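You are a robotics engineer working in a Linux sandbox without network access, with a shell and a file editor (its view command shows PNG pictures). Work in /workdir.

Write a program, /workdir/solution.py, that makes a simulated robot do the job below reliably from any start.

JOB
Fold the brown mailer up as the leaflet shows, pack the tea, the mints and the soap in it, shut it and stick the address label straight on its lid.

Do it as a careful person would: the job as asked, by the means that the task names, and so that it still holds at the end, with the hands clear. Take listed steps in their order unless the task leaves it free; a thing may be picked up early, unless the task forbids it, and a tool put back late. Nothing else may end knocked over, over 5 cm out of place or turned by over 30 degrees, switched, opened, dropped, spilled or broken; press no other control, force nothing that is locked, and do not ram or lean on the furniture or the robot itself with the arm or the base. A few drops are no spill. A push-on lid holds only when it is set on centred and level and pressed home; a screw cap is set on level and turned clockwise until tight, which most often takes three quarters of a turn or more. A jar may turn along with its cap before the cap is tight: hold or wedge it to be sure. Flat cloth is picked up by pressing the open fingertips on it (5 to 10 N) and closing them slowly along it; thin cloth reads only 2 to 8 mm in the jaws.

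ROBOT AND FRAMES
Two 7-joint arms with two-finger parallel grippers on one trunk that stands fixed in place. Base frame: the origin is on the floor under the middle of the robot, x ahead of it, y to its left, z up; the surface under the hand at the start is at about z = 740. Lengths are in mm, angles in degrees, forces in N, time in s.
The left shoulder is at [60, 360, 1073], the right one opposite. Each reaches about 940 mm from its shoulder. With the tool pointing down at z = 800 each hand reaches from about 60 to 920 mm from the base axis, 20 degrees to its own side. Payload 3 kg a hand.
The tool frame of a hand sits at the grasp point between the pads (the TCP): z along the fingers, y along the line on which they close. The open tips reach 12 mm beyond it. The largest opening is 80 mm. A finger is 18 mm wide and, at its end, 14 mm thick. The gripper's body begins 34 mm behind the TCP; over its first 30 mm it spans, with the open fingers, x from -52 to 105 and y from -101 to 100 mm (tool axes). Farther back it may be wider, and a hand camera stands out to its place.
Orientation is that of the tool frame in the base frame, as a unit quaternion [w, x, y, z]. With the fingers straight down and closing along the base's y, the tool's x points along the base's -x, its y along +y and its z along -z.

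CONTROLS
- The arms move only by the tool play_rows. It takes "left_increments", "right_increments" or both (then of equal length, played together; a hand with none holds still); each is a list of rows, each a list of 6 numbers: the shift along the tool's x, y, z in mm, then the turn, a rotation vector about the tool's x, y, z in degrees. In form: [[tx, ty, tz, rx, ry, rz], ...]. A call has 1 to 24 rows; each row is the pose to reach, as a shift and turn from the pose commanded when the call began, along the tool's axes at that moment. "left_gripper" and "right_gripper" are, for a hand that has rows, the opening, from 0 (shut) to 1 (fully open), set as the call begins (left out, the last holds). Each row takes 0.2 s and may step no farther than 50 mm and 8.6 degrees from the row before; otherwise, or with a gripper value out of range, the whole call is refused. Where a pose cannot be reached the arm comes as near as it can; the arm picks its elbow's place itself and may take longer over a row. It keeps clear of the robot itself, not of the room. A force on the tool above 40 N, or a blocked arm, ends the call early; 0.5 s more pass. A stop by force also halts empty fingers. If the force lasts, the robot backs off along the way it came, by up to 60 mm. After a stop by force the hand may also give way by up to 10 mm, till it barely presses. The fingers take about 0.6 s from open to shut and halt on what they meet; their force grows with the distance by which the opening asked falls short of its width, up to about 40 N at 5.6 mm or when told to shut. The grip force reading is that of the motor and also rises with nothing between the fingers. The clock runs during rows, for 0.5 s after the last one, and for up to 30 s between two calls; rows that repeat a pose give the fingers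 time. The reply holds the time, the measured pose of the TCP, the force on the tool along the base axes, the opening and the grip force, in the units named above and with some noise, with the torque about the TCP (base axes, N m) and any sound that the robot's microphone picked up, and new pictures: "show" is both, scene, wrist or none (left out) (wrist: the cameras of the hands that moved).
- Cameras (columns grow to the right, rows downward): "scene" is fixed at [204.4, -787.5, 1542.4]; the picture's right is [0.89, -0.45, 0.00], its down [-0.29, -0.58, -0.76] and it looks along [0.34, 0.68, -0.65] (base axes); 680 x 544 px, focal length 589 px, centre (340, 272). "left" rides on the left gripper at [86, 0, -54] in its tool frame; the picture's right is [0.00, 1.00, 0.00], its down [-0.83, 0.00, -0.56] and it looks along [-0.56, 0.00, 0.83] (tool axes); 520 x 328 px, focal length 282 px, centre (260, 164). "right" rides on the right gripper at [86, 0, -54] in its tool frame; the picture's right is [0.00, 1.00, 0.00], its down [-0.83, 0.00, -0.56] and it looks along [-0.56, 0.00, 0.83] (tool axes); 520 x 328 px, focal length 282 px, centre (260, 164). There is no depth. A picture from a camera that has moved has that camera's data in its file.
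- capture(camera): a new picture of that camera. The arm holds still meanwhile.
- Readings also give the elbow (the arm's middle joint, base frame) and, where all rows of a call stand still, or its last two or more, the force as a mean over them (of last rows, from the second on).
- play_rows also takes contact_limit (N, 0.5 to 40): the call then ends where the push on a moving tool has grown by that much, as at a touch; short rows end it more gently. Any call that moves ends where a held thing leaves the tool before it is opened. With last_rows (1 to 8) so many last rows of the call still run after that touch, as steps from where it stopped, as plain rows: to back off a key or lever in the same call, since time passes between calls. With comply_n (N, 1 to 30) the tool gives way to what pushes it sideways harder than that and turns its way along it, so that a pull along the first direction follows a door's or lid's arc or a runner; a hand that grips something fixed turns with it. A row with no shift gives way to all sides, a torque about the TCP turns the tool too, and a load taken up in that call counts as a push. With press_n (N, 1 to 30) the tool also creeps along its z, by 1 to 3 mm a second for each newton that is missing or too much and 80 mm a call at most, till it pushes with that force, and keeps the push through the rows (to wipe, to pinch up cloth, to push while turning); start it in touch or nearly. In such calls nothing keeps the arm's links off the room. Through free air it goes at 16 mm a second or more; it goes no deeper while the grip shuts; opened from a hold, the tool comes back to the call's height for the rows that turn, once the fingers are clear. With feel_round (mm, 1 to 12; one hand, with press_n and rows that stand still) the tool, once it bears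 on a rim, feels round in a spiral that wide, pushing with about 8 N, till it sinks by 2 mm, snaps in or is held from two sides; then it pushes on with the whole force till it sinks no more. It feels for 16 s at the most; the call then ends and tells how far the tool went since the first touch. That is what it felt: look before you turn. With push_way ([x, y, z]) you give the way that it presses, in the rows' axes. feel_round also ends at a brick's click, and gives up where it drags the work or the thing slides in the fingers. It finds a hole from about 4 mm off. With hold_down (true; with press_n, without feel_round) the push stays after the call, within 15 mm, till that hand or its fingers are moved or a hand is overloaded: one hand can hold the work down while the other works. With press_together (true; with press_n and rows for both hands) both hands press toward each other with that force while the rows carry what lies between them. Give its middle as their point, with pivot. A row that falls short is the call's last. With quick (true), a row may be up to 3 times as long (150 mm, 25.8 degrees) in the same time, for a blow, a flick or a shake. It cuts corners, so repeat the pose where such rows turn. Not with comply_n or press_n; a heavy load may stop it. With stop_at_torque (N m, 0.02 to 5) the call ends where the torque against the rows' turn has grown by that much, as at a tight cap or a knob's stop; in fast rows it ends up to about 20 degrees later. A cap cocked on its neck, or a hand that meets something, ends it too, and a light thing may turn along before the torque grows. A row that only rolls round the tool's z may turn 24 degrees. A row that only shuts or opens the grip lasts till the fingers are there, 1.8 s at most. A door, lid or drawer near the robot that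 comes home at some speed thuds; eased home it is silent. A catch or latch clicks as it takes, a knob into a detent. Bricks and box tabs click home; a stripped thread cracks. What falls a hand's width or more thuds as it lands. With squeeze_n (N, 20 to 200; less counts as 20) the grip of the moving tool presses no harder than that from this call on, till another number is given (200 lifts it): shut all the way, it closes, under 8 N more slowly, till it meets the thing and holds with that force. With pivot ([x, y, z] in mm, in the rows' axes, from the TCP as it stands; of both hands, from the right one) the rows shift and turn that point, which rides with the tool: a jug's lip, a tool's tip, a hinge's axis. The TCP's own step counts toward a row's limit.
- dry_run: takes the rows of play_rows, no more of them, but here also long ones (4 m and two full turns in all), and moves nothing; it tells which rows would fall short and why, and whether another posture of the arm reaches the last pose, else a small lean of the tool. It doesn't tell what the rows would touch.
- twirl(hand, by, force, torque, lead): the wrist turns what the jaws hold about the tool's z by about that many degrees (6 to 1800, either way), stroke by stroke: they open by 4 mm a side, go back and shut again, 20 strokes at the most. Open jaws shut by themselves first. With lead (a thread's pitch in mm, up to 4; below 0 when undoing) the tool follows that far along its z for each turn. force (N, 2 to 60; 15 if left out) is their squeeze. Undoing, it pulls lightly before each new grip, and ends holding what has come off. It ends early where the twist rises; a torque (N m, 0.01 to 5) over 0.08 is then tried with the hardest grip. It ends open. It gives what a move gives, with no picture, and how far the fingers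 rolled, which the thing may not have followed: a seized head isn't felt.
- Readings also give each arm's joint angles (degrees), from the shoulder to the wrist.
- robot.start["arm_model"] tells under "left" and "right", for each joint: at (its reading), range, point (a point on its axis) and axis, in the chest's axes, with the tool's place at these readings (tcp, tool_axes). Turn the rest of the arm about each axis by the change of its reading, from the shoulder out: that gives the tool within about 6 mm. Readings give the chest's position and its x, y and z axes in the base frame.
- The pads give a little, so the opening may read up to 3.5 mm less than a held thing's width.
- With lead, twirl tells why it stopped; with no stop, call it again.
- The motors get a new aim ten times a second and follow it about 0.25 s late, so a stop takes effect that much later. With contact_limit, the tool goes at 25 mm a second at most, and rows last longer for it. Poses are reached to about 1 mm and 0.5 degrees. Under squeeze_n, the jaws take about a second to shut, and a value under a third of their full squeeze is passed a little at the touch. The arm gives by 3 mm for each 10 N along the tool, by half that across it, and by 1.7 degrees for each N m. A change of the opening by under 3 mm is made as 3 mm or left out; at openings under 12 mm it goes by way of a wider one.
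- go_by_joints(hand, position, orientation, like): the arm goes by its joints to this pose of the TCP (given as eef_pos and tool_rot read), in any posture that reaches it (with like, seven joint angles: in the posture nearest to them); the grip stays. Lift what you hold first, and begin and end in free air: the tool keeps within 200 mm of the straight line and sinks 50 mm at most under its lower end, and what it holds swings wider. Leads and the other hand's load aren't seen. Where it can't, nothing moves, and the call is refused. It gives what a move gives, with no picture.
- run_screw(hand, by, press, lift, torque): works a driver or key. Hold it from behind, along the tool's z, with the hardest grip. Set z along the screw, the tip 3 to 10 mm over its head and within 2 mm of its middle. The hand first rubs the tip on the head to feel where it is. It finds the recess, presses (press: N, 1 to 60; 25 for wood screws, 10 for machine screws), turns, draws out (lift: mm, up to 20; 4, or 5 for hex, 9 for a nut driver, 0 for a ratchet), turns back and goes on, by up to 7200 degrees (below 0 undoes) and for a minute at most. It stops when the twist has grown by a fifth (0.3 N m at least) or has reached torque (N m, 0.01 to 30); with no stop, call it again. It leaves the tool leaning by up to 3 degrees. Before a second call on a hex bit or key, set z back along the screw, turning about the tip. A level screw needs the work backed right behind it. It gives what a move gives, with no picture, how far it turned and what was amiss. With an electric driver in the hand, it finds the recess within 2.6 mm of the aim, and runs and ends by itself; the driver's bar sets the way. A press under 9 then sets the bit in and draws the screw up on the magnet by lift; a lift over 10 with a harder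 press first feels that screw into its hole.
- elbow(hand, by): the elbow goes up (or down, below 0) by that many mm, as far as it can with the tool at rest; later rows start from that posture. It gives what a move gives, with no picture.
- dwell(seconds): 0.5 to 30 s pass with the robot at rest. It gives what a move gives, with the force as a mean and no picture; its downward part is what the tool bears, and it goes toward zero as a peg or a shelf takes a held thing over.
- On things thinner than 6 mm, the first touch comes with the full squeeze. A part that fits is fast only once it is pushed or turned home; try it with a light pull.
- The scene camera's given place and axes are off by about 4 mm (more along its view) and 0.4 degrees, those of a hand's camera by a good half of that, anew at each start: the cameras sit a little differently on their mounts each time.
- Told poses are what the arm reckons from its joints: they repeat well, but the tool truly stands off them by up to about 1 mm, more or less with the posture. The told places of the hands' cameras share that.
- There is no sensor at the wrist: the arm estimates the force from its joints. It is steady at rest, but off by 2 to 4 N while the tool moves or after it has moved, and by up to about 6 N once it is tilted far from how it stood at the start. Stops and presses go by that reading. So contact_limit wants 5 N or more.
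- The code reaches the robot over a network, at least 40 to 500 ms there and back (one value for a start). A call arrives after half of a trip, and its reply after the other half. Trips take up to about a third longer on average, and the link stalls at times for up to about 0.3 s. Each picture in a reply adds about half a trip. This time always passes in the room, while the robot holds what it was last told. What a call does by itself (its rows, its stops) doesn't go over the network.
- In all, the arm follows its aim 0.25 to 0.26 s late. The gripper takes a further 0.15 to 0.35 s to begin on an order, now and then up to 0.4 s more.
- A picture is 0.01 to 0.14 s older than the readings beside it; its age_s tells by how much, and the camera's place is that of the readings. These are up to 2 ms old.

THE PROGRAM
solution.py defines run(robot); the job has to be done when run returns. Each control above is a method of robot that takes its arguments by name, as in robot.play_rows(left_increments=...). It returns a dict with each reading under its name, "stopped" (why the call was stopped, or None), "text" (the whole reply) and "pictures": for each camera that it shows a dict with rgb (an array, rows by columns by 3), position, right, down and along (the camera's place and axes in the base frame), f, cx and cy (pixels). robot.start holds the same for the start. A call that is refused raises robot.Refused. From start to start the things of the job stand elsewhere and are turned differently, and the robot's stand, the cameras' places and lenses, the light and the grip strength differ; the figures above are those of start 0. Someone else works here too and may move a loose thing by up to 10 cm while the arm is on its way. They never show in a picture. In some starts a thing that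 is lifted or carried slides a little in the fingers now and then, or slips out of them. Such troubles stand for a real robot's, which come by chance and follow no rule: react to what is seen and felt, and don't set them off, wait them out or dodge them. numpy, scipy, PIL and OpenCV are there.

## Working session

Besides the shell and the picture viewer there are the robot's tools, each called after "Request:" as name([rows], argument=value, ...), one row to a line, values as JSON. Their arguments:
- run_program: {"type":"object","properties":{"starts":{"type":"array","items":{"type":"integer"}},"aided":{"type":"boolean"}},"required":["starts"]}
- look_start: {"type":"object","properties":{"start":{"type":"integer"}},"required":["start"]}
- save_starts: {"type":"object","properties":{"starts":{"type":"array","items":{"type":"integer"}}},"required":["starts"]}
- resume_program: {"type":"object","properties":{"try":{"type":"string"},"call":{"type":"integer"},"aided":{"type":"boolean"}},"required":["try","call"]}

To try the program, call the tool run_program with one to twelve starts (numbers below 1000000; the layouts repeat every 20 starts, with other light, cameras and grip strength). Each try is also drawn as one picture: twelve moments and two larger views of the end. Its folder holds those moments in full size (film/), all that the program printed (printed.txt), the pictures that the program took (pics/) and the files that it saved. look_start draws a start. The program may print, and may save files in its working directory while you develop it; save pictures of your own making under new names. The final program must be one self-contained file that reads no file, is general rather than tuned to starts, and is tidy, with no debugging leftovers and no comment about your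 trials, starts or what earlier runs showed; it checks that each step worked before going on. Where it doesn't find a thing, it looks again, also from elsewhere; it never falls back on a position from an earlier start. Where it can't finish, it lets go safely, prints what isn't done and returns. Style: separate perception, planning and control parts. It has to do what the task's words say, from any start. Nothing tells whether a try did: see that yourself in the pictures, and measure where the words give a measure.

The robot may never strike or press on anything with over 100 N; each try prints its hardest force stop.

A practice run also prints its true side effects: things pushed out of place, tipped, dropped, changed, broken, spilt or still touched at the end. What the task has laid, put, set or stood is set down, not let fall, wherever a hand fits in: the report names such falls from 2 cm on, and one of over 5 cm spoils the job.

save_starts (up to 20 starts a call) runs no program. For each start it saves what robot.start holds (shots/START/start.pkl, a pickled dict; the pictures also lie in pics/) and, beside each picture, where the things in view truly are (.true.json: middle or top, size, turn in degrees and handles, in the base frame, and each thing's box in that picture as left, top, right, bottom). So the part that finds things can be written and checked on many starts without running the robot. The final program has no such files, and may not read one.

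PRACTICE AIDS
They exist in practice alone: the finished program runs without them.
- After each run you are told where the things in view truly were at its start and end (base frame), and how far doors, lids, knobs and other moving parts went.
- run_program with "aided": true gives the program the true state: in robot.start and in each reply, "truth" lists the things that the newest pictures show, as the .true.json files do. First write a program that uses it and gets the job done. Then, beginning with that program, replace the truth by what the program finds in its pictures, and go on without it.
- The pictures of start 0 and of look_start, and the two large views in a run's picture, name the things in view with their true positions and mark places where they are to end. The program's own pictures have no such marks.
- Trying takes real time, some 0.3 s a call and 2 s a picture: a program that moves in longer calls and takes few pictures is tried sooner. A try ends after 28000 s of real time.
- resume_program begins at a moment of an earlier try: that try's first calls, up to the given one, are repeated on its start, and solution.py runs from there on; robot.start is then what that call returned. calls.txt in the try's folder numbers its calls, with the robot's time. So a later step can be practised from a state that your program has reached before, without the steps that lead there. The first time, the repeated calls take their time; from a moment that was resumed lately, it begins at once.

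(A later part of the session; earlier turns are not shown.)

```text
truly, at the start (base frame, mm): brown mailer middle [577.0, -140.0, 741.0], turned -2.0 degrees; tea middle [679.0, 250.0, 750.0], turned 70.0 degrees; brown mailer inside top [577.0, -136.0, 743.0], turned -2.0 degrees; mints middle [443.0, 245.0, 749.0], turned -30.0 degrees; soap middle [630.0, 344.0, 750.0], turned -92.0 degrees; address label middle [530.0, -432.0, 815.0], turned -109.0 degrees; brown mailer tuck flap middle [588.0, 135.0, 741.0], turned to -0.0 degrees (shut 90.0, open 0.0); label feeder middle [569.0, -445.0, 777.0], turned -109.0 degrees; brown mailer front wall middle [573.0, -234.0, 741.0], turned to 0.0 degrees (shut 90.0, open 0.0); brown mailer right lid wing middle [701.0, 42.0, 741.0], turned to 0.0 degrees (shut 90.0, open 0.0); brown mailer lid middle [585.0, 46.0, 741.0], turned to -0.0 degrees (shut 90.0, open 0.0); brown mailer right front ear middle [700.0, -238.0, 741.0], turned to -0.0 degrees (shut 90.0, open 0.0); brown mailer left front ear middle [446.0, -227.0, 741.0], turned to -0.0 degrees (shut 90.0, open 0.0); brown mailer left lid wing middle [469.0, 52.0, 741.0], turned to 0.0 degrees (shut 90.0, open 0.0); brown mailer right outer wall middle [713.0, -146.0, 741.0], turned to 0.0 degrees (shut 90.0, open 0.0); brown mailer left outer wall middle [441.0, -134.0, 741.0], turned to -0.0 degrees (shut 90.0, open 0.0)
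truly, at the end (base frame, mm): address label middle [482.0, -107.0, 806.0], turned -20.0 degrees; label feeder middle [568.0, -445.0, 777.0], turned -109.0 degrees; brown mailer left wall top middle [593.0, -143.0, 806.0], turned to 90.5 degrees (shut 90.0, open 0.0); brown mailer back wall middle [478.0, -167.0, 774.0], turned to 90.7 degrees (shut 90.0, open 0.0); brown mailer lid middle [499.0, -110.0, 804.0], turned to 91.5 degrees (shut 90.0, open 0.0); brown mailer left lid wing middle [585.0, -142.0, 780.0], turned to 90.4 degrees (shut 90.0, open 0.0); brown mailer left inner wall middle [590.0, -142.0, 774.0], turned to 88.8 degrees (shut 90.0, open 0.0); brown mailer left outer wall middle [596.0, -145.0, 774.0], turned to 89.6 degrees (shut 90.0, open 0.0)
truly, parts that move: brown mailer tuck flap turns from 90 (shut) to 0 (open) degrees: -0 at the start, -0 to 101.5 on the way, 88.1 at the end; brown mailer front wall turns from 90 (shut) to 0 (open) degrees: 0 at the start, -11.6 to 92.2 on the way, 89.4 at the end; brown mailer right lid wing turns from 90 (shut) to 0 (open) degrees: 0 at the start, 0 to 165.9 on the way, 90.8 at the end; brown mailer lid turns from 90 (shut) to 0 (open) degrees: -0 at the start, -2.3 to 91.5 on the way, 91.5 at the end; brown mailer right front ear turns from 90 (shut) to 0 (open) degrees: -0 at the start, -0 to 167.5 on the way, 89.6 at the end; brown mailer left front ear turns from 90 (shut) to 0 (open) degrees: -0 at the start, -0 to 167 on the way, 89.5 at the end; brown mailer left lid wing turns from 90 (shut) to 0 (open) degrees: 0 at the start, 0 to 165.6 on the way, 90.4 at the end; brown mailer right outer wall turns from 90 (shut) to 0 (open) degrees: 0 at the start, 0 to 90.5 on the way, 89.7 at the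 end
pack the tea, mints, soap: stopped in row 5 (left hand): the held thing left the tool; the commanded pose is now the measured one
pack the mints, soap: stopped (left hand): the held thing left the tool; the commanded pose is now the measured one
pack the soap: stopped in row 5 (left hand): the held thing left the tool; the commanded pose is now the measured one

start 48: the program ran to its end; ended at 1141 s after 564 calls; force stops 0; side effects: none; picture: runs/082_start48/film.png
truly, at the start (base frame, mm): brown mailer middle [438.0, 134.0, 741.0], turned -173.0 degrees; tea middle [473.0, 412.0, 750.0], turned -166.0 degrees; brown mailer inside top [439.0, 130.0, 743.0], turned -173.0 degrees; mints middle [323.0, 460.0, 749.0], turned -17.0 degrees; soap middle [373.0, 314.0, 750.0], turned -35.0 degrees; address label middle [363.0, -315.0, 815.0], turned -54.0 degrees; brown mailer left lid wing middle [577.0, -38.0, 741.0], turned to 0.0 degrees (shut 90.0, open 0.0); brown mailer left back ear middle [576.0, 57.0, 741.0], turned to 0.0 degrees (shut 90.0, open 0.0); brown mailer lid middle [461.0, -51.0, 741.0], turned to -0.0 degrees (shut 90.0, open 0.0); brown mailer tuck flap middle [472.0, -139.0, 741.0], turned to -0.0 degrees (shut 90.0, open 0.0); brown mailer back wall middle [450.0, 40.0, 741.0], turned to -0.0 degrees (shut 90.0, open 0.0); leaflet middle [840.0, 119.0, 873.0], turned -90.0 degrees; brown mailer left wall top middle [609.0, 155.0, 741.0], turned to 0.0 degrees (shut 90.0, open 0.0); brown mailer left outer wall middle [573.0, 150.0, 741.0], turned to 0.0 degrees (shut 90.0, open 0.0); brown mailer left inner wall middle [644.0, 159.0, 741.0], turned to 0.0 degrees (shut 90.0, open 0.0); brown mailer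 right lid wing middle [346.0, -66.0, 741.0], turned to 0.0 degrees (shut 90.0, open 0.0)
truly, at the end (base frame, mm): address label middle [502.0, -2.0, 806.0], turned 11.0 degrees; label feeder middle [396.0, -291.0, 777.0], turned -54.0 degrees
truly, parts that move: brown mailer left lid wing turns from 90 (shut) to 0 (open) degrees: 0 at the start, 0 to 166.2 on the way, 89.3 at the end; brown mailer left back ear turns from 90 (shut) to 0 (open) degrees: 0 at the start, 0 to 168.1 on the way, 89.6 at the end; brown mailer lid turns from 90 (shut) to 0 (open) degrees: -0 at the start, -0.9 to 91.5 on the way, 91.5 at the end; brown mailer tuck flap turns from 90 (shut) to 0 (open) degrees: -0 at the start, -0 to 101.7 on the way, 88.1 at the end; brown mailer back wall turns from 90 (shut) to 0 (open) degrees: -0 at the start, -0 to 91.2 on the way, 90.7 at the end; brown mailer left wall top turns from 90 (shut) to 0 (open) degrees: 0 at the start, 0 to 99.4 on the way, 88.2 at the end; brown mailer left outer wall turns from 90 (shut) to 0 (open) degrees: 0 at the start, 0 to 90.4 on the way, 89.6 at the end; brown mailer left inner wall turns from 90 (shut) to 0 (open) degrees: 0 at the start, 0 to 111.6 on the way, 91.2 at the end

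start 51: the program ran to its end; ended at 1035 s after 523 calls; force stops 0; side effects: none; picture: runs/082_start51/film.png
truly, at the start (base frame, mm): brown mailer middle [407.0, 16.0, 741.0], turned -90.0 degrees; tea middle [563.0, 431.0, 750.0], turned -11.0 degrees; brown mailer inside top [411.0, 16.0, 743.0], turned -90.0 degrees; mints middle [336.0, 398.0, 749.0], turned 92.0 degrees; soap middle [454.0, 432.0, 750.0], turned 101.0 degrees; address label middle [492.0, -289.0, 815.0], turned -120.0 degrees; brown mailer lid middle [593.0, 15.0, 741.0], turned to -0.0 degrees (shut 90.0, open 0.0); brown mailer tuck flap middle [682.0, 14.0, 741.0], turned to -0.0 degrees (shut 90.0, open 0.0); brown mailer right lid wing middle [593.0, -101.0, 741.0], turned to 0.0 degrees (shut 90.0, open 0.0); brown mailer back wall middle [501.0, 16.0, 741.0], turned to -0.0 degrees (shut 90.0, open 0.0); brown mailer left lid wing middle [595.0, 131.0, 741.0], turned to 0.0 degrees (shut 90.0, open 0.0); brown mailer right back ear middle [499.0, -112.0, 741.0], turned to 0.0 degrees (shut 90.0, open 0.0); brown mailer left back ear middle [501.0, 143.0, 741.0], turned to 0.0 degrees (shut 90.0, open 0.0); brown mailer left inner wall middle [409.0, 224.0, 741.0], turned to 0.0 degrees (shut 90.0, open 0.0); leaflet middle [919.0, -1.0, 873.0], turned -92.0 degrees; brown mailer left wall top middle [408.0, 188.0, 741.0], turned to 0.0 degrees (shut 90.0, open 0.0)
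truly, at the end (base frame, mm): address label middle [460.0, 63.0, 806.0], turned 99.0 degrees; label feeder middle [527.0, -310.0, 777.0], turned -120.0 degrees; brown mailer left wall top middle [441.0, 181.0, 807.0], turned to 89.8 degrees (shut 90.0, open 0.0); brown mailer left outer wall middle [441.0, 185.0, 774.0], turned to 89.6 degrees (shut 90.0, open 0.0); brown mailer left lid wing middle [443.0, 174.0, 780.0], turned to 89.2 degrees (shut 90.0, open 0.0); brown mailer left inner wall middle [442.0, 178.0, 775.0], turned to 89.5 degrees (shut 90.0, open 0.0); brown mailer lid middle [457.0, 82.0, 804.0], turned to 91.5 degrees (shut 90.0, open 0.0)
truly, parts that move: brown mailer lid turns from 90 (shut) to 0 (open) degrees: -0 at the start, -1.4 to 91.5 on the way, 91.5 at the end; brown mailer tuck flap turns from 90 (shut) to 0 (open) degrees: -0 at the start, -0 to 101.3 on the way, 88.1 at the end; brown mailer right lid wing turns from 90 (shut) to 0 (open) degrees: 0 at the start, 0 to 165.1 on the way, 89.1 at the end; brown mailer back wall turns from 90 (shut) to 0 (open) degrees: -0 at the start, -0 to 91.2 on the way, 90.7 at the end; brown mailer left lid wing turns from 90 (shut) to 0 (open) degrees: 0 at the start, 0 to 165.3 on the way, 89.2 at the end; brown mailer right back ear turns from 90 (shut) to 0 (open) degrees: 0 at the start, 0 to 167.7 on the way, 89.6 at the end; brown mailer left back ear turns from 90 (shut) to 0 (open) degrees: 0 at the start, 0 to 167.6 on the way, 89.6 at the end; brown mailer left inner wall turns from 90 (shut) to 0 (open) degrees: 0 at the start, 0 to 112.8 on the way, 89.5 at the end

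start 53: the program ran to its end; ended at 1105 s after 549 calls; force stops 0; side effects: none; picture: runs/082_start53/film.png
truly, at the start (base frame, mm): brown mailer middle [463.0, -119.0, 741.0], turned -90.0 degrees; tea middle [382.0, 261.0, 750.0], turned 133.0 degrees; brown mailer inside top [467.0, -119.0, 743.0], turned -90.0 degrees; mints middle [550.0, 344.0, 749.0], turned 37.0 degrees; soap middle [493.0, 214.0, 750.0], turned -41.0 degrees; address label middle [533.0, -353.0, 815.0], turned -101.0 degrees; label feeder middle [573.0, -361.0, 777.0], turned -101.0 degrees; brown mailer right lid wing middle [650.0, -235.0, 741.0], turned to 0.0 degrees (shut 90.0, open 0.0); brown mailer right back ear middle [556.0, -247.0, 741.0], turned to 0.0 degrees (shut 90.0, open 0.0); brown mailer right wall top middle [463.0, -291.0, 741.0], turned to 0.0 degrees (shut 90.0, open 0.0); brown mailer right inner wall middle [463.0, -326.0, 741.0], turned to 0.0 degrees (shut 90.0, open 0.0); brown mailer right outer wall middle [463.0, -255.0, 741.0], turned to 0.0 degrees (shut 90.0, open 0.0); brown mailer left inner wall middle [463.0, 88.0, 741.0], turned to 0.0 degrees (shut 90.0, open 0.0); brown mailer lid middle [649.0, -119.0, 741.0], turned to -0.0 degrees (shut 90.0, open 0.0); brown mailer back wall middle [557.0, -119.0, 741.0], turned to -0.0 degrees (shut 90.0, open 0.0); brown mailer left wall top middle [463.0, 53.0, 741.0], turned to 0.0 degrees (shut 90.0, open 0.0)
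truly, at the end (base frame, mm): address label middle [474.0, 66.0, 806.0], turned 99.0 degrees; label feeder middle [573.0, -361.0, 777.0], turned -101.0 degrees; brown mailer left wall top middle [453.0, 182.0, 807.0], turned to 89.0 degrees (shut 90.0, open 0.0); brown mailer left outer wall middle [453.0, 186.0, 774.0], turned to 89.6 degrees (shut 90.0, open 0.0); brown mailer left lid wing middle [455.0, 175.0, 780.0], turned to 89.1 degrees (shut 90.0, open 0.0); brown mailer left inner wall middle [454.0, 179.0, 775.0], turned to 90.4 degrees (shut 90.0, open 0.0); brown mailer lid middle [471.0, 84.0, 804.0], turned to 91.5 degrees (shut 90.0, open 0.0)
truly, parts that move: brown mailer right lid wing turns from 90 (shut) to 0 (open) degrees: 0 at the start, 0 to 168.2 on the way, 90.3 at the end; brown mailer right back ear turns from 90 (shut) to 0 (open) degrees: 0 at the start, 0 to 168.1 on the way, 89.6 at the end; brown mailer right wall top turns from 90 (shut) to 0 (open) degrees: 0 at the start, 0 to 99.4 on the way, 80.5 at the end; brown mailer right inner wall turns from 90 (shut) to 0 (open) degrees: 0 at the start, 0 to 110.1 on the way, 98.8 at the end; brown mailer right outer wall turns from 90 (shut) to 0 (open) degrees: 0 at the start, 0 to 90.4 on the way, 89.7 at the end; brown mailer left inner wall turns from 90 (shut) to 0 (open) degrees: 0 at the start, 0 to 111.7 on the way, 90.4 at the end; brown mailer lid turns from 90 (shut) to 0 (open) degrees: -0 at the start, -0.9 to 91.5 on the way, 91.5 at the end; brown mailer back wall turns from 90 (shut) to 0 (open) degrees: -0 at the start, -0 to 91.2 on the way, 90.7 at the end
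pack the mints, soap: stopped (left hand): the held thing left the tool; the commanded pose is now the measured one

start 55: the program ran to its end; ended at 731 s after 293 calls; force stops 5, the hardest at 49 N; side effects: none; picture: runs/082_start55/film.png
truly, at the start (base frame, mm): brown mailer middle [521.0, 103.0, 741.0], turned -137.0 degrees; tea middle [514.0, 340.0, 750.0], turned -171.0 degrees; brown mailer inside top [524.0, 101.0, 743.0], turned -137.0 degrees; mints middle [410.0, 459.0, 749.0], turned 76.0 degrees; soap middle [419.0, 317.0, 750.0], turned -8.0 degrees; address label middle [482.0, -384.0, 815.0], turned -110.0 degrees; brown mailer right back ear middle [492.0, -51.0, 741.0], turned to 0.0 degrees (shut 90.0, open 0.0); brown mailer back wall middle [586.0, 35.0, 741.0], turned to -0.0 degrees (shut 90.0, open 0.0); brown mailer right lid wing middle [565.0, -113.0, 741.0], turned to 0.0 degrees (shut 90.0, open 0.0); brown mailer right outer wall middle [422.0, 10.0, 741.0], turned to 0.0 degrees (shut 90.0, open 0.0); brown mailer right wall top middle [396.0, -14.0, 741.0], turned to 0.0 degrees (shut 90.0, open 0.0); brown mailer lid middle [649.0, -32.0, 741.0], turned to -0.0 degrees (shut 90.0, open 0.0); brown mailer right inner wall middle [370.0, -38.0, 741.0], turned to 0.0 degrees (shut 90.0, open 0.0); brown mailer right front ear middle [365.0, 84.0, 741.0], turned to -0.0 degrees (shut 90.0, open 0.0); brown mailer tuck flap middle [710.0, -97.0, 741.0], turned to -0.0 degrees (shut 90.0, open 0.0); brown mailer front wall middle [457.0, 172.0, 741.0], turned to 0.0 degrees (shut 90.0, open 0.0)
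truly, at the end (base frame, mm): brown mailer middle [564.0, -1.0, 803.0], turned 170.0 degrees; tea middle [568.0, 600.0, 750.0], turned -171.0 degrees; brown mailer inside top [564.0, -2.0, 799.0], turned 170.0 degrees; mints middle [410.0, 459.0, 749.0], turned 76.0 degrees; soap middle [420.0, 599.0, 750.0], turned -8.0 degrees; address label middle [482.0, -384.0, 815.0], turned -110.0 degrees; label feeder middle [520.0, -398.0, 777.0], turned -110.0 degrees; brown mailer tuck flap middle [526.0, -211.0, 742.0], turned to -0.0 degrees (shut 90.0, open 0.0); brown mailer front wall middle [559.0, -32.0, 864.0], turned to 90.5 degrees (shut 90.0, open 0.0)
truly, parts that move: brown mailer right back ear turns from 90 (shut) to 0 (open) degrees: 0 at the start, 0 to 168.2 on the way, 90.5 at the end; brown mailer back wall turns from 90 (shut) to 0 (open) degrees: -0 at the start, -0 to 90.8 on the way, 90.1 at the end; brown mailer right lid wing turns from 90 (shut) to 0 (open) degrees: 0 at the start, 0 to 0.2 on the way, 0.2 at the end; brown mailer right outer wall turns from 90 (shut) to 0 (open) degrees: 0 at the start, 0 to 90.4 on the way, 89.6 at the end; brown mailer right wall top turns from 90 (shut) to 0 (open) degrees: 0 at the start, 0 to 99.6 on the way, 80.2 at the end; brown mailer lid turns from 90 (shut) to 0 (open) degrees: -0 at the start, -0 to 0.6 on the way, 0.1 at the end; brown mailer right inner wall turns from 90 (shut) to 0 (open) degrees: 0 at the start, 0 to 109.9 on the way, 99 at the end; brown mailer right front ear turns from 90 (shut) to 0 (open) degrees: -0 at the start, -0 to 167 on the way, 89.6 at the end
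raise the walls: stopped in row 2 (right hand): the force on the tool passed its limit at 40 N (the readings are from after the stop); the commanded pose is now the measured one
raise the walls: stopped in row 3 (right hand): the force on the tool passed its limit at 48 N (the readings are from after the stop); the commanded pose is now the measured one
raise the walls: stopped in row 3 (right hand): the force on the tool passed its limit at 49 N (the readings are from after the stop); the commanded pose is now the measured one
raise the walls: stopped in row 3 (right hand): the force on the tool passed its limit at 48 N (the readings are from after the stop); the commanded pose is now the measured one
raise the walls: stopped in row 3 (right hand): the force on the tool passed its limit at 49 N (the readings are from after the stop); the commanded pose is now the measured one
not done: raise the walls
not done: lock the second side wall
not done: fold 2 of the wings
not done: set the box upright
not done: pack the tea, mints, soap
not done: shut the lid
not done: take the label
not done: lay the label on the lid
not done: press the label on

start 56: the program ran to its end; ended at 1116 s after 513 calls; force stops 0; side effects: none; picture: runs/082_start56/film.png
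truly, at the start (base frame, mm): brown mailer middle [500.0, -135.0, 741.0], turned -76.0 degrees; tea middle [522.0, 210.0, 750.0], turned 21.0 degrees; brown mailer inside top [504.0, -134.0, 743.0], turned -76.0 degrees; mints middle [629.0, 216.0, 749.0], turned 72.0 degrees; soap middle [462.0, 319.0, 750.0], turned 81.0 degrees; address label middle [687.0, -439.0, 815.0], turned -110.0 degrees; brown mailer right outer wall middle [533.0, -267.0, 741.0], turned to 0.0 degrees (shut 90.0, open 0.0); brown mailer back wall middle [591.0, -112.0, 741.0], turned to -0.0 degrees (shut 90.0, open 0.0); brown mailer right back ear middle [621.0, -236.0, 741.0], turned to 0.0 degrees (shut 90.0, open 0.0); brown mailer front wall middle [409.0, -158.0, 741.0], turned to 0.0 degrees (shut 90.0, open 0.0); brown mailer right wall top middle [542.0, -301.0, 741.0], turned to 0.0 degrees (shut 90.0, open 0.0); brown mailer right front ear middle [441.0, -281.0, 741.0], turned to -0.0 degrees (shut 90.0, open 0.0); brown mailer right inner wall middle [550.0, -336.0, 741.0], turned to 0.0 degrees (shut 90.0, open 0.0); brown mailer lid middle [681.0, -89.0, 741.0], turned to -0.0 degrees (shut 90.0, open 0.0); brown mailer right lid wing middle [710.0, -202.0, 741.0], turned to 0.0 degrees (shut 90.0, open 0.0); brown mailer left outer wall middle [466.0, -3.0, 741.0], turned to 0.0 degrees (shut 90.0, open 0.0)
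truly, at the end (base frame, mm): address label middle [480.0, -68.0, 806.0], turned 3.0 degrees; label feeder middle [725.0, -453.0, 777.0], turned -110.0 degrees; brown mailer back wall middle [500.0, -128.0, 774.0], turned to 90.7 degrees (shut 90.0, open 0.0)
truly, parts that move: brown mailer right outer wall turns from 90 (shut) to 0 (open) degrees: 0 at the start, 0 to 90.4 on the way, 89.7 at the end; brown mailer back wall turns from 90 (shut) to 0 (open) degrees: -0 at the start, -0 to 91.2 on the way, 90.7 at the end; brown mailer right back ear turns from 90 (shut) to 0 (open) degrees: 0 at the start, 0 to 168.2 on the way, 89.6 at the end; brown mailer front wall turns from 90 (shut) to 0 (open) degrees: 0 at the start, -8.3 to 91.2 on the way, 89.4 at the end; brown mailer right wall top turns from 90 (shut) to 0 (open) degrees: 0 at the start, 0 to 99.5 on the way, 80.4 at the end; brown mailer right front ear turns from 90 (shut) to 0 (open) degrees: -0 at the start, -0 to 168.8 on the way, 89.6 at the end; brown mailer right inner wall turns from 90 (shut) to 0 (open) degrees: 0 at the start, 0 to 110.3 on the way, 98.9 at the end; brown mailer lid turns from 90 (shut) to 0 (open) degrees: -0 at the start, -0.9 to 91.5 on the way, 91.5 at the end

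start 57: the program ran to its end; ended at 999 s after 500 calls; force stops 0; side effects: none; picture: runs/082_start57/film.png
truly, at the start (base frame, mm): brown mailer middle [558.0, 52.0, 741.0], turned -154.0 degrees; tea middle [604.0, 303.0, 750.0], turned -15.0 degrees; brown mailer inside top [559.0, 48.0, 743.0], turned -154.0 degrees; mints middle [441.0, 345.0, 749.0], turned 57.0 degrees; soap middle [467.0, 258.0, 750.0], turned -15.0 degrees; address label middle [467.0, -412.0, 815.0], turned -104.0 degrees; brown mailer tuck flap middle [679.0, -195.0, 741.0], turned to -0.0 degrees (shut 90.0, open 0.0); brown mailer lid middle [640.0, -115.0, 741.0], turned to -0.0 degrees (shut 90.0, open 0.0); brown mailer right lid wing middle [536.0, -168.0, 741.0], turned to 0.0 degrees (shut 90.0, open 0.0); brown mailer left lid wing middle [745.0, -65.0, 741.0], turned to 0.0 degrees (shut 90.0, open 0.0); brown mailer back wall middle [599.0, -33.0, 741.0], turned to -0.0 degrees (shut 90.0, open 0.0); label feeder middle [506.0, -422.0, 777.0], turned -104.0 degrees; brown mailer right back ear middle [484.0, -88.0, 741.0], turned to 0.0 degrees (shut 90.0, open 0.0); leaflet middle [891.0, -2.0, 873.0], turned -91.0 degrees; brown mailer left back ear middle [713.0, 25.0, 741.0], turned to 0.0 degrees (shut 90.0, open 0.0); brown mailer front wall middle [516.0, 136.0, 741.0], turned to 0.0 degrees (shut 90.0, open 0.0)
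truly, at the end (base frame, mm): address label middle [469.0, 91.0, 806.0], turned -21.0 degrees; label feeder middle [506.0, -422.0, 777.0], turned -104.0 degrees; brown mailer right wall top middle [390.0, 117.0, 807.0], turned to 89.3 degrees (shut 90.0, open 0.0); brown mailer front wall middle [505.0, 140.0, 774.0], turned to 89.4 degrees (shut 90.0, open 0.0); brown mailer lid middle [483.0, 81.0, 804.0], turned to 91.5 degrees (shut 90.0, open 0.0); brown mailer right lid wing middle [397.0, 113.0, 780.0], turned to 89.6 degrees (shut 90.0, open 0.0)
truly, parts that move: brown mailer tuck flap turns from 90 (shut) to 0 (open) degrees: -0 at the start, -0 to 101.4 on the way, 88.1 at the end; brown mailer lid turns from 90 (shut) to 0 (open) degrees: -0 at the start, -2.4 to 91.5 on the way, 91.5 at the end; brown mailer right lid wing turns from 90 (shut) to 0 (open) degrees: 0 at the start, 0 to 166.8 on the way, 89.6 at the end; brown mailer left lid wing turns from 90 (shut) to 0 (open) degrees: 0 at the start, 0 to 167.2 on the way, 89.8 at the end; brown mailer back wall turns from 90 (shut) to 0 (open) degrees: -0 at the start, -0 to 91.2 on the way, 90.7 at the end; brown mailer right back ear turns from 90 (shut) to 0 (open) degrees: 0 at the start, 0 to 167.7 on the way, 89.6 at the end; brown mailer left back ear turns from 90 (shut) to 0 (open) degrees: 0 at the start, 0 to 167.3 on the way, 89.6 at the end; brown mailer front wall turns from 90 (shut) to 0 (open) degrees: 0 at the start, -10.9 to 91.2 on the way, 89.4 at the end

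start 58: the program ran to its end; ended at 1065 s after 531 calls; force stops 0; side effects: none; picture: runs/082_start58/film.png
truly, at the start (base frame, mm): brown mailer middle [569.0, 179.0, 741.0], turned -163.0 degrees; tea middle [632.0, 428.0, 750.0], turned -28.0 degrees; brown mailer inside top [570.0, 175.0, 743.0], turned -163.0 degrees; mints middle [520.0, 531.0, 749.0], turned -14.0 degrees; soap middle [525.0, 423.0, 750.0], turned -47.0 degrees; address label middle [652.0, -265.0, 815.0], turned -81.0 degrees; brown mailer right lid wing middle [511.0, -34.0, 741.0], turned to 0.0 degrees (shut 90.0, open 0.0); brown mailer right back ear middle [473.0, 54.0, 741.0], turned to 0.0 degrees (shut 90.0, open 0.0); brown mailer lid middle [622.0, 1.0, 741.0], turned to -0.0 degrees (shut 90.0, open 0.0); brown mailer tuck flap middle [648.0, -84.0, 741.0], turned to -0.0 degrees (shut 90.0, open 0.0); brown mailer back wall middle [596.0, 89.0, 741.0], turned to -0.0 degrees (shut 90.0, open 0.0); brown mailer right outer wall middle [439.0, 140.0, 741.0], turned to -0.0 degrees (shut 90.0, open 0.0); brown mailer right wall top middle [404.0, 130.0, 741.0], turned to -0.0 degrees (shut 90.0, open 0.0); brown mailer right inner wall middle [370.0, 119.0, 741.0], turned to -0.0 degrees (shut 90.0, open 0.0); brown mailer left lid wing middle [734.0, 33.0, 741.0], turned to 0.0 degrees (shut 90.0, open 0.0); label feeder middle [692.0, -259.0, 777.0], turned -81.0 degrees
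truly, at the end (base frame, mm): address label middle [501.0, 75.0, 806.0], turned 161.0 degrees; label feeder middle [693.0, -259.0, 777.0], turned -81.0 degrees; brown mailer right wall top middle [423.0, 101.0, 807.0], turned to 89.7 degrees (shut 90.0, open 0.0); brown mailer front wall middle [538.0, 128.0, 774.0], turned to 89.4 degrees (shut 90.0, open 0.0)
truly, parts that move: brown mailer right lid wing turns from 90 (shut) to 0 (open) degrees: 0 at the start, 0 to 166.8 on the way, 89.1 at the end; brown mailer right back ear turns from 90 (shut) to 0 (open) degrees: 0 at the start, 0 to 168.5 on the way, 89.6 at the end; brown mailer lid turns from 90 (shut) to 0 (open) degrees: -0 at the start, -2.6 to 91.5 on the way, 91.5 at the end; brown mailer tuck flap turns from 90 (shut) to 0 (open) degrees: -0 at the start, -0.2 to 101.5 on the way, 88.1 at the end; brown mailer back wall turns from 90 (shut) to 0 (open) degrees: -0 at the start, -0 to 91.2 on the way, 90.7 at the end; brown mailer right outer wall turns from 90 (shut) to 0 (open) degrees: -0 at the start, -0 to 90.5 on the way, 89.6 at the end; brown mailer right wall top turns from 90 (shut) to 0 (open) degrees: -0 at the start, -0 to 99.4 on the way, 89.7 at the end; brown mailer right inner wall turns from 90 (shut) to 0 (open) degrees: -0 at the start, -0 to 108.8 on the way, 89.6 at the end
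set the box upright: stopped in row 12 (left hand): the held thing left the tool; the commanded pose is now the measured one
pack the mints, soap: stopped (left hand): the held thing left the tool; the commanded pose is now the measured one

start 60: the program ran to its end; ended at 1045 s after 526 calls; force stops 0; side effects: none; picture: runs/082_start60/film.png
truly, at the start (base frame, mm): brown mailer middle [570.0, -114.0, 741.0], turned 62.0 degrees; tea middle [550.0, 219.0, 750.0], turned -29.0 degrees; brown mailer inside top [567.0, -113.0, 743.0], turned 62.0 degrees; mints middle [763.0, 155.0, 749.0], turned 26.0 degrees; soap middle [437.0, 246.0, 750.0], turned -169.0 degrees; address label middle [738.0, -449.0, 815.0], turned -69.0 degrees; brown mailer left wall top middle [490.0, -266.0, 741.0], turned to 0.0 degrees (shut 90.0, open 0.0); brown mailer left outer wall middle [507.0, -235.0, 741.0], turned to 0.0 degrees (shut 90.0, open 0.0); brown mailer left inner wall middle [473.0, -298.0, 741.0], turned to 0.0 degrees (shut 90.0, open 0.0); brown mailer left front ear middle [593.0, -271.0, 741.0], turned to -0.0 degrees (shut 90.0, open 0.0); brown mailer left back ear middle [429.0, -184.0, 741.0], turned to 0.0 degrees (shut 90.0, open 0.0); brown mailer front wall middle [653.0, -158.0, 741.0], turned to 0.0 degrees (shut 90.0, open 0.0); brown mailer right inner wall middle [667.0, 69.0, 741.0], turned to 0.0 degrees (shut 90.0, open 0.0); brown mailer back wall middle [487.0, -70.0, 741.0], turned to -0.0 degrees (shut 90.0, open 0.0); brown mailer left lid wing middle [350.0, -129.0, 741.0], turned to 0.0 degrees (shut 90.0, open 0.0); brown mailer right wall top middle [651.0, 37.0, 741.0], turned to 0.0 degrees (shut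 90.0, open 0.0)
truly, at the end (base frame, mm): address label middle [497.0, -10.0, 806.0], turned -22.0 degrees
truly, parts that move: brown mailer left wall top turns from 90 (shut) to 0 (open) degrees: 0 at the start, 0 to 99.4 on the way, 79.3 at the end; brown mailer left outer wall turns from 90 (shut) to 0 (open) degrees: 0 at the start, 0 to 90.4 on the way, 89.7 at the end; brown mailer left inner wall turns from 90 (shut) to 0 (open) degrees: 0 at the start, 0 to 107 on the way, 99.9 at the end; brown mailer left front ear turns from 90 (shut) to 0 (open) degrees: -0 at the start, -0 to 167.1 on the way, 89.6 at the end; brown mailer left back ear turns from 90 (shut) to 0 (open) degrees: 0 at the start, 0 to 168.1 on the way, 89.6 at the end; brown mailer front wall turns from 90 (shut) to 0 (open) degrees: 0 at the start, -15 to 92.2 on the way, 89.4 at the end; brown mailer right inner wall turns from 90 (shut) to 0 (open) degrees: 0 at the start, 0 to 111.5 on the way, 94.3 at the end; brown mailer back wall turns from 90 (shut) to 0 (open) degrees: -0 at the start, -0 to 91.2 on the way, 90.7 at the end
pack the soap: the soap has moved
```

```bash
cd /workdir; for r in runs/082_start*; do echo "-- $r"; grep -h "PRINT\|END\|Error" $r/log.txt | cut -c1-150; done
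```

```text
-- runs/082_start42
PRINT lock the second side wall: stopped in row 3 (right hand): the force on the tool passed its limit at 40 N (the readings are from after the stop);
PRINT not done: lock the second side wall
PRINT not done: fold 2 of the wings
PRINT not done: set the box upright
PRINT not done: pack the tea, mints, soap
PRINT not done: shut the lid
PRINT not done: take the label
PRINT not done: lay the label on the lid
PRINT not done: press the label on
END #575 t=1210 real=1926
-- runs/082_start43
PRINT fold 4 of the ears: stopped in row 11 (left hand): the force on the tool passed its limit at 40 N (the readings are from after the stop); the co
PRINT fold 4 of the ears: stopped in row 20 (left hand): the held thing left the tool; the commanded pose is now the measured one
PRINT fold 3 of the ears: stopped in row 3 (right hand): the force on the tool passed its limit at 40 N (the readings are from after the stop); the co
PRINT fold 2 of the ears: stopped in row 4 (right hand): the force on the tool passed its limit at 40 N (the readings are from after the stop); the co
PRINT fold 1 of the ears: stopped in row 11 (right hand): the force on the tool passed its limit at 40 N (the readings are from after the stop); the c
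PRINT raise the walls: the soap cannot be moved to a free place
PRINT raise the walls: the soap cannot be moved to a free place
PRINT raise the walls: the soap cannot be moved to a free place
PRINT raise the walls: the soap cannot be moved to a free place
PRINT raise the walls: the soap cannot be moved to a free place
PRINT not done: raise the walls
PRINT not done: lock the second side wall
PRINT not done: fold 2 of the wings
PRINT not done: set the box upright
PRINT not done: pack the tea, mints, soap
PRINT not done: shut the lid
PRINT not done: take the label
PRINT not done: lay the label on the lid
PRINT not done: press the label on
END #379 t=860 real=1639
-- runs/082_start45
PRINT fold 4 of the ears: stopped in row 3 (right hand): the force on the tool passed its limit at 40 N (the readings are from after the stop); the co
END #581 t=1337 real=2020
-- runs/082_start47
PRINT pack the tea, mints, soap: stopped in row 5 (left hand): the held thing left the tool; the commanded pose is now the measured one
PRINT pack the mints, soap: stopped (left hand): the held thing left the tool; the commanded pose is now the measured one
PRINT pack the soap: stopped in row 5 (left hand): the held thing left the tool; the commanded pose is now the measured one
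END #564 t=1370 real=2033
-- runs/082_start48
END #562 t=1138 real=1838
-- runs/082_start51
END #521 t=1033 real=1633
-- runs/082_start53
PRINT pack the mints, soap: stopped (left hand): the held thing left the tool; the commanded pose is now the measured one
END #547 t=1103 real=1723
-- runs/082_start55
PRINT raise the walls: stopped in row 2 (right hand): the force on the tool passed its limit at 40 N (the readings are from after the stop); the comma
PRINT raise the walls: stopped in row 3 (right hand): the force on the tool passed its limit at 48 N (the readings are from after the stop); the comma
PRINT raise the walls: stopped in row 3 (right hand): the force on the tool passed its limit at 49 N (the readings are from after the stop); the comma
PRINT raise the walls: stopped in row 3 (right hand): the force on the tool passed its limit at 48 N (the readings are from after the stop); the comma
PRINT raise the walls: stopped in row 3 (right hand): the force on the tool passed its limit at 49 N (the readings are from after the stop); the comma
PRINT not done: raise the walls
PRINT not done: lock the second side wall
PRINT not done: fold 2 of the wings
PRINT not done: set the box upright
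PRINT not done: pack the tea, mints, soap
PRINT not done: shut the lid
PRINT not done: take the label
PRINT not done: lay the label on the lid
PRINT not done: press the label on
END #291 t=726 real=1247
-- runs/082_start56
END #511 t=1114 real=1790
-- runs/082_start57
END #498 t=996 real=1611
-- runs/082_start58
PRINT set the box upright: stopped in row 12 (left hand): the held thing left the tool; the commanded pose is now the measured one
PRINT pack the mints, soap: stopped (left hand): the held thing left the tool; the commanded pose is now the measured one
END #529 t=1063 real=1695
-- runs/082_start60
PRINT pack the soap: the soap has moved
END #524 t=1043 real=1646
```

```bash
cd /workdir && ls && wc -l src/*.py && ls runs 2>/dev/null | tail -20
```

```text
build
dev
dv
lg
log.txt
mk
ml
mont
pics
pm
runs
sec
shots
solution.py
src
start0
state.txt
tmp
   127 src/10_geometry.py
   219 src/20_things.py
   316 src/30_perception.py
   134 src/40_arm.py
   298 src/50_moves.py
   220 src/60_placement.py
   150 src/65_acts.py
    93 src/70_control.py
   342 src/75_bench.py
   349 src/80_job.py
  2248 total
077_start52
077_start54
077_start59
078_start44
079_start59
080_start59
081_start49
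081_start52
082_start42
082_start43
082_start45
082_start47
082_start48
082_start51
082_start53
082_start55
082_start56
082_start57
082_start58
082_start60
```

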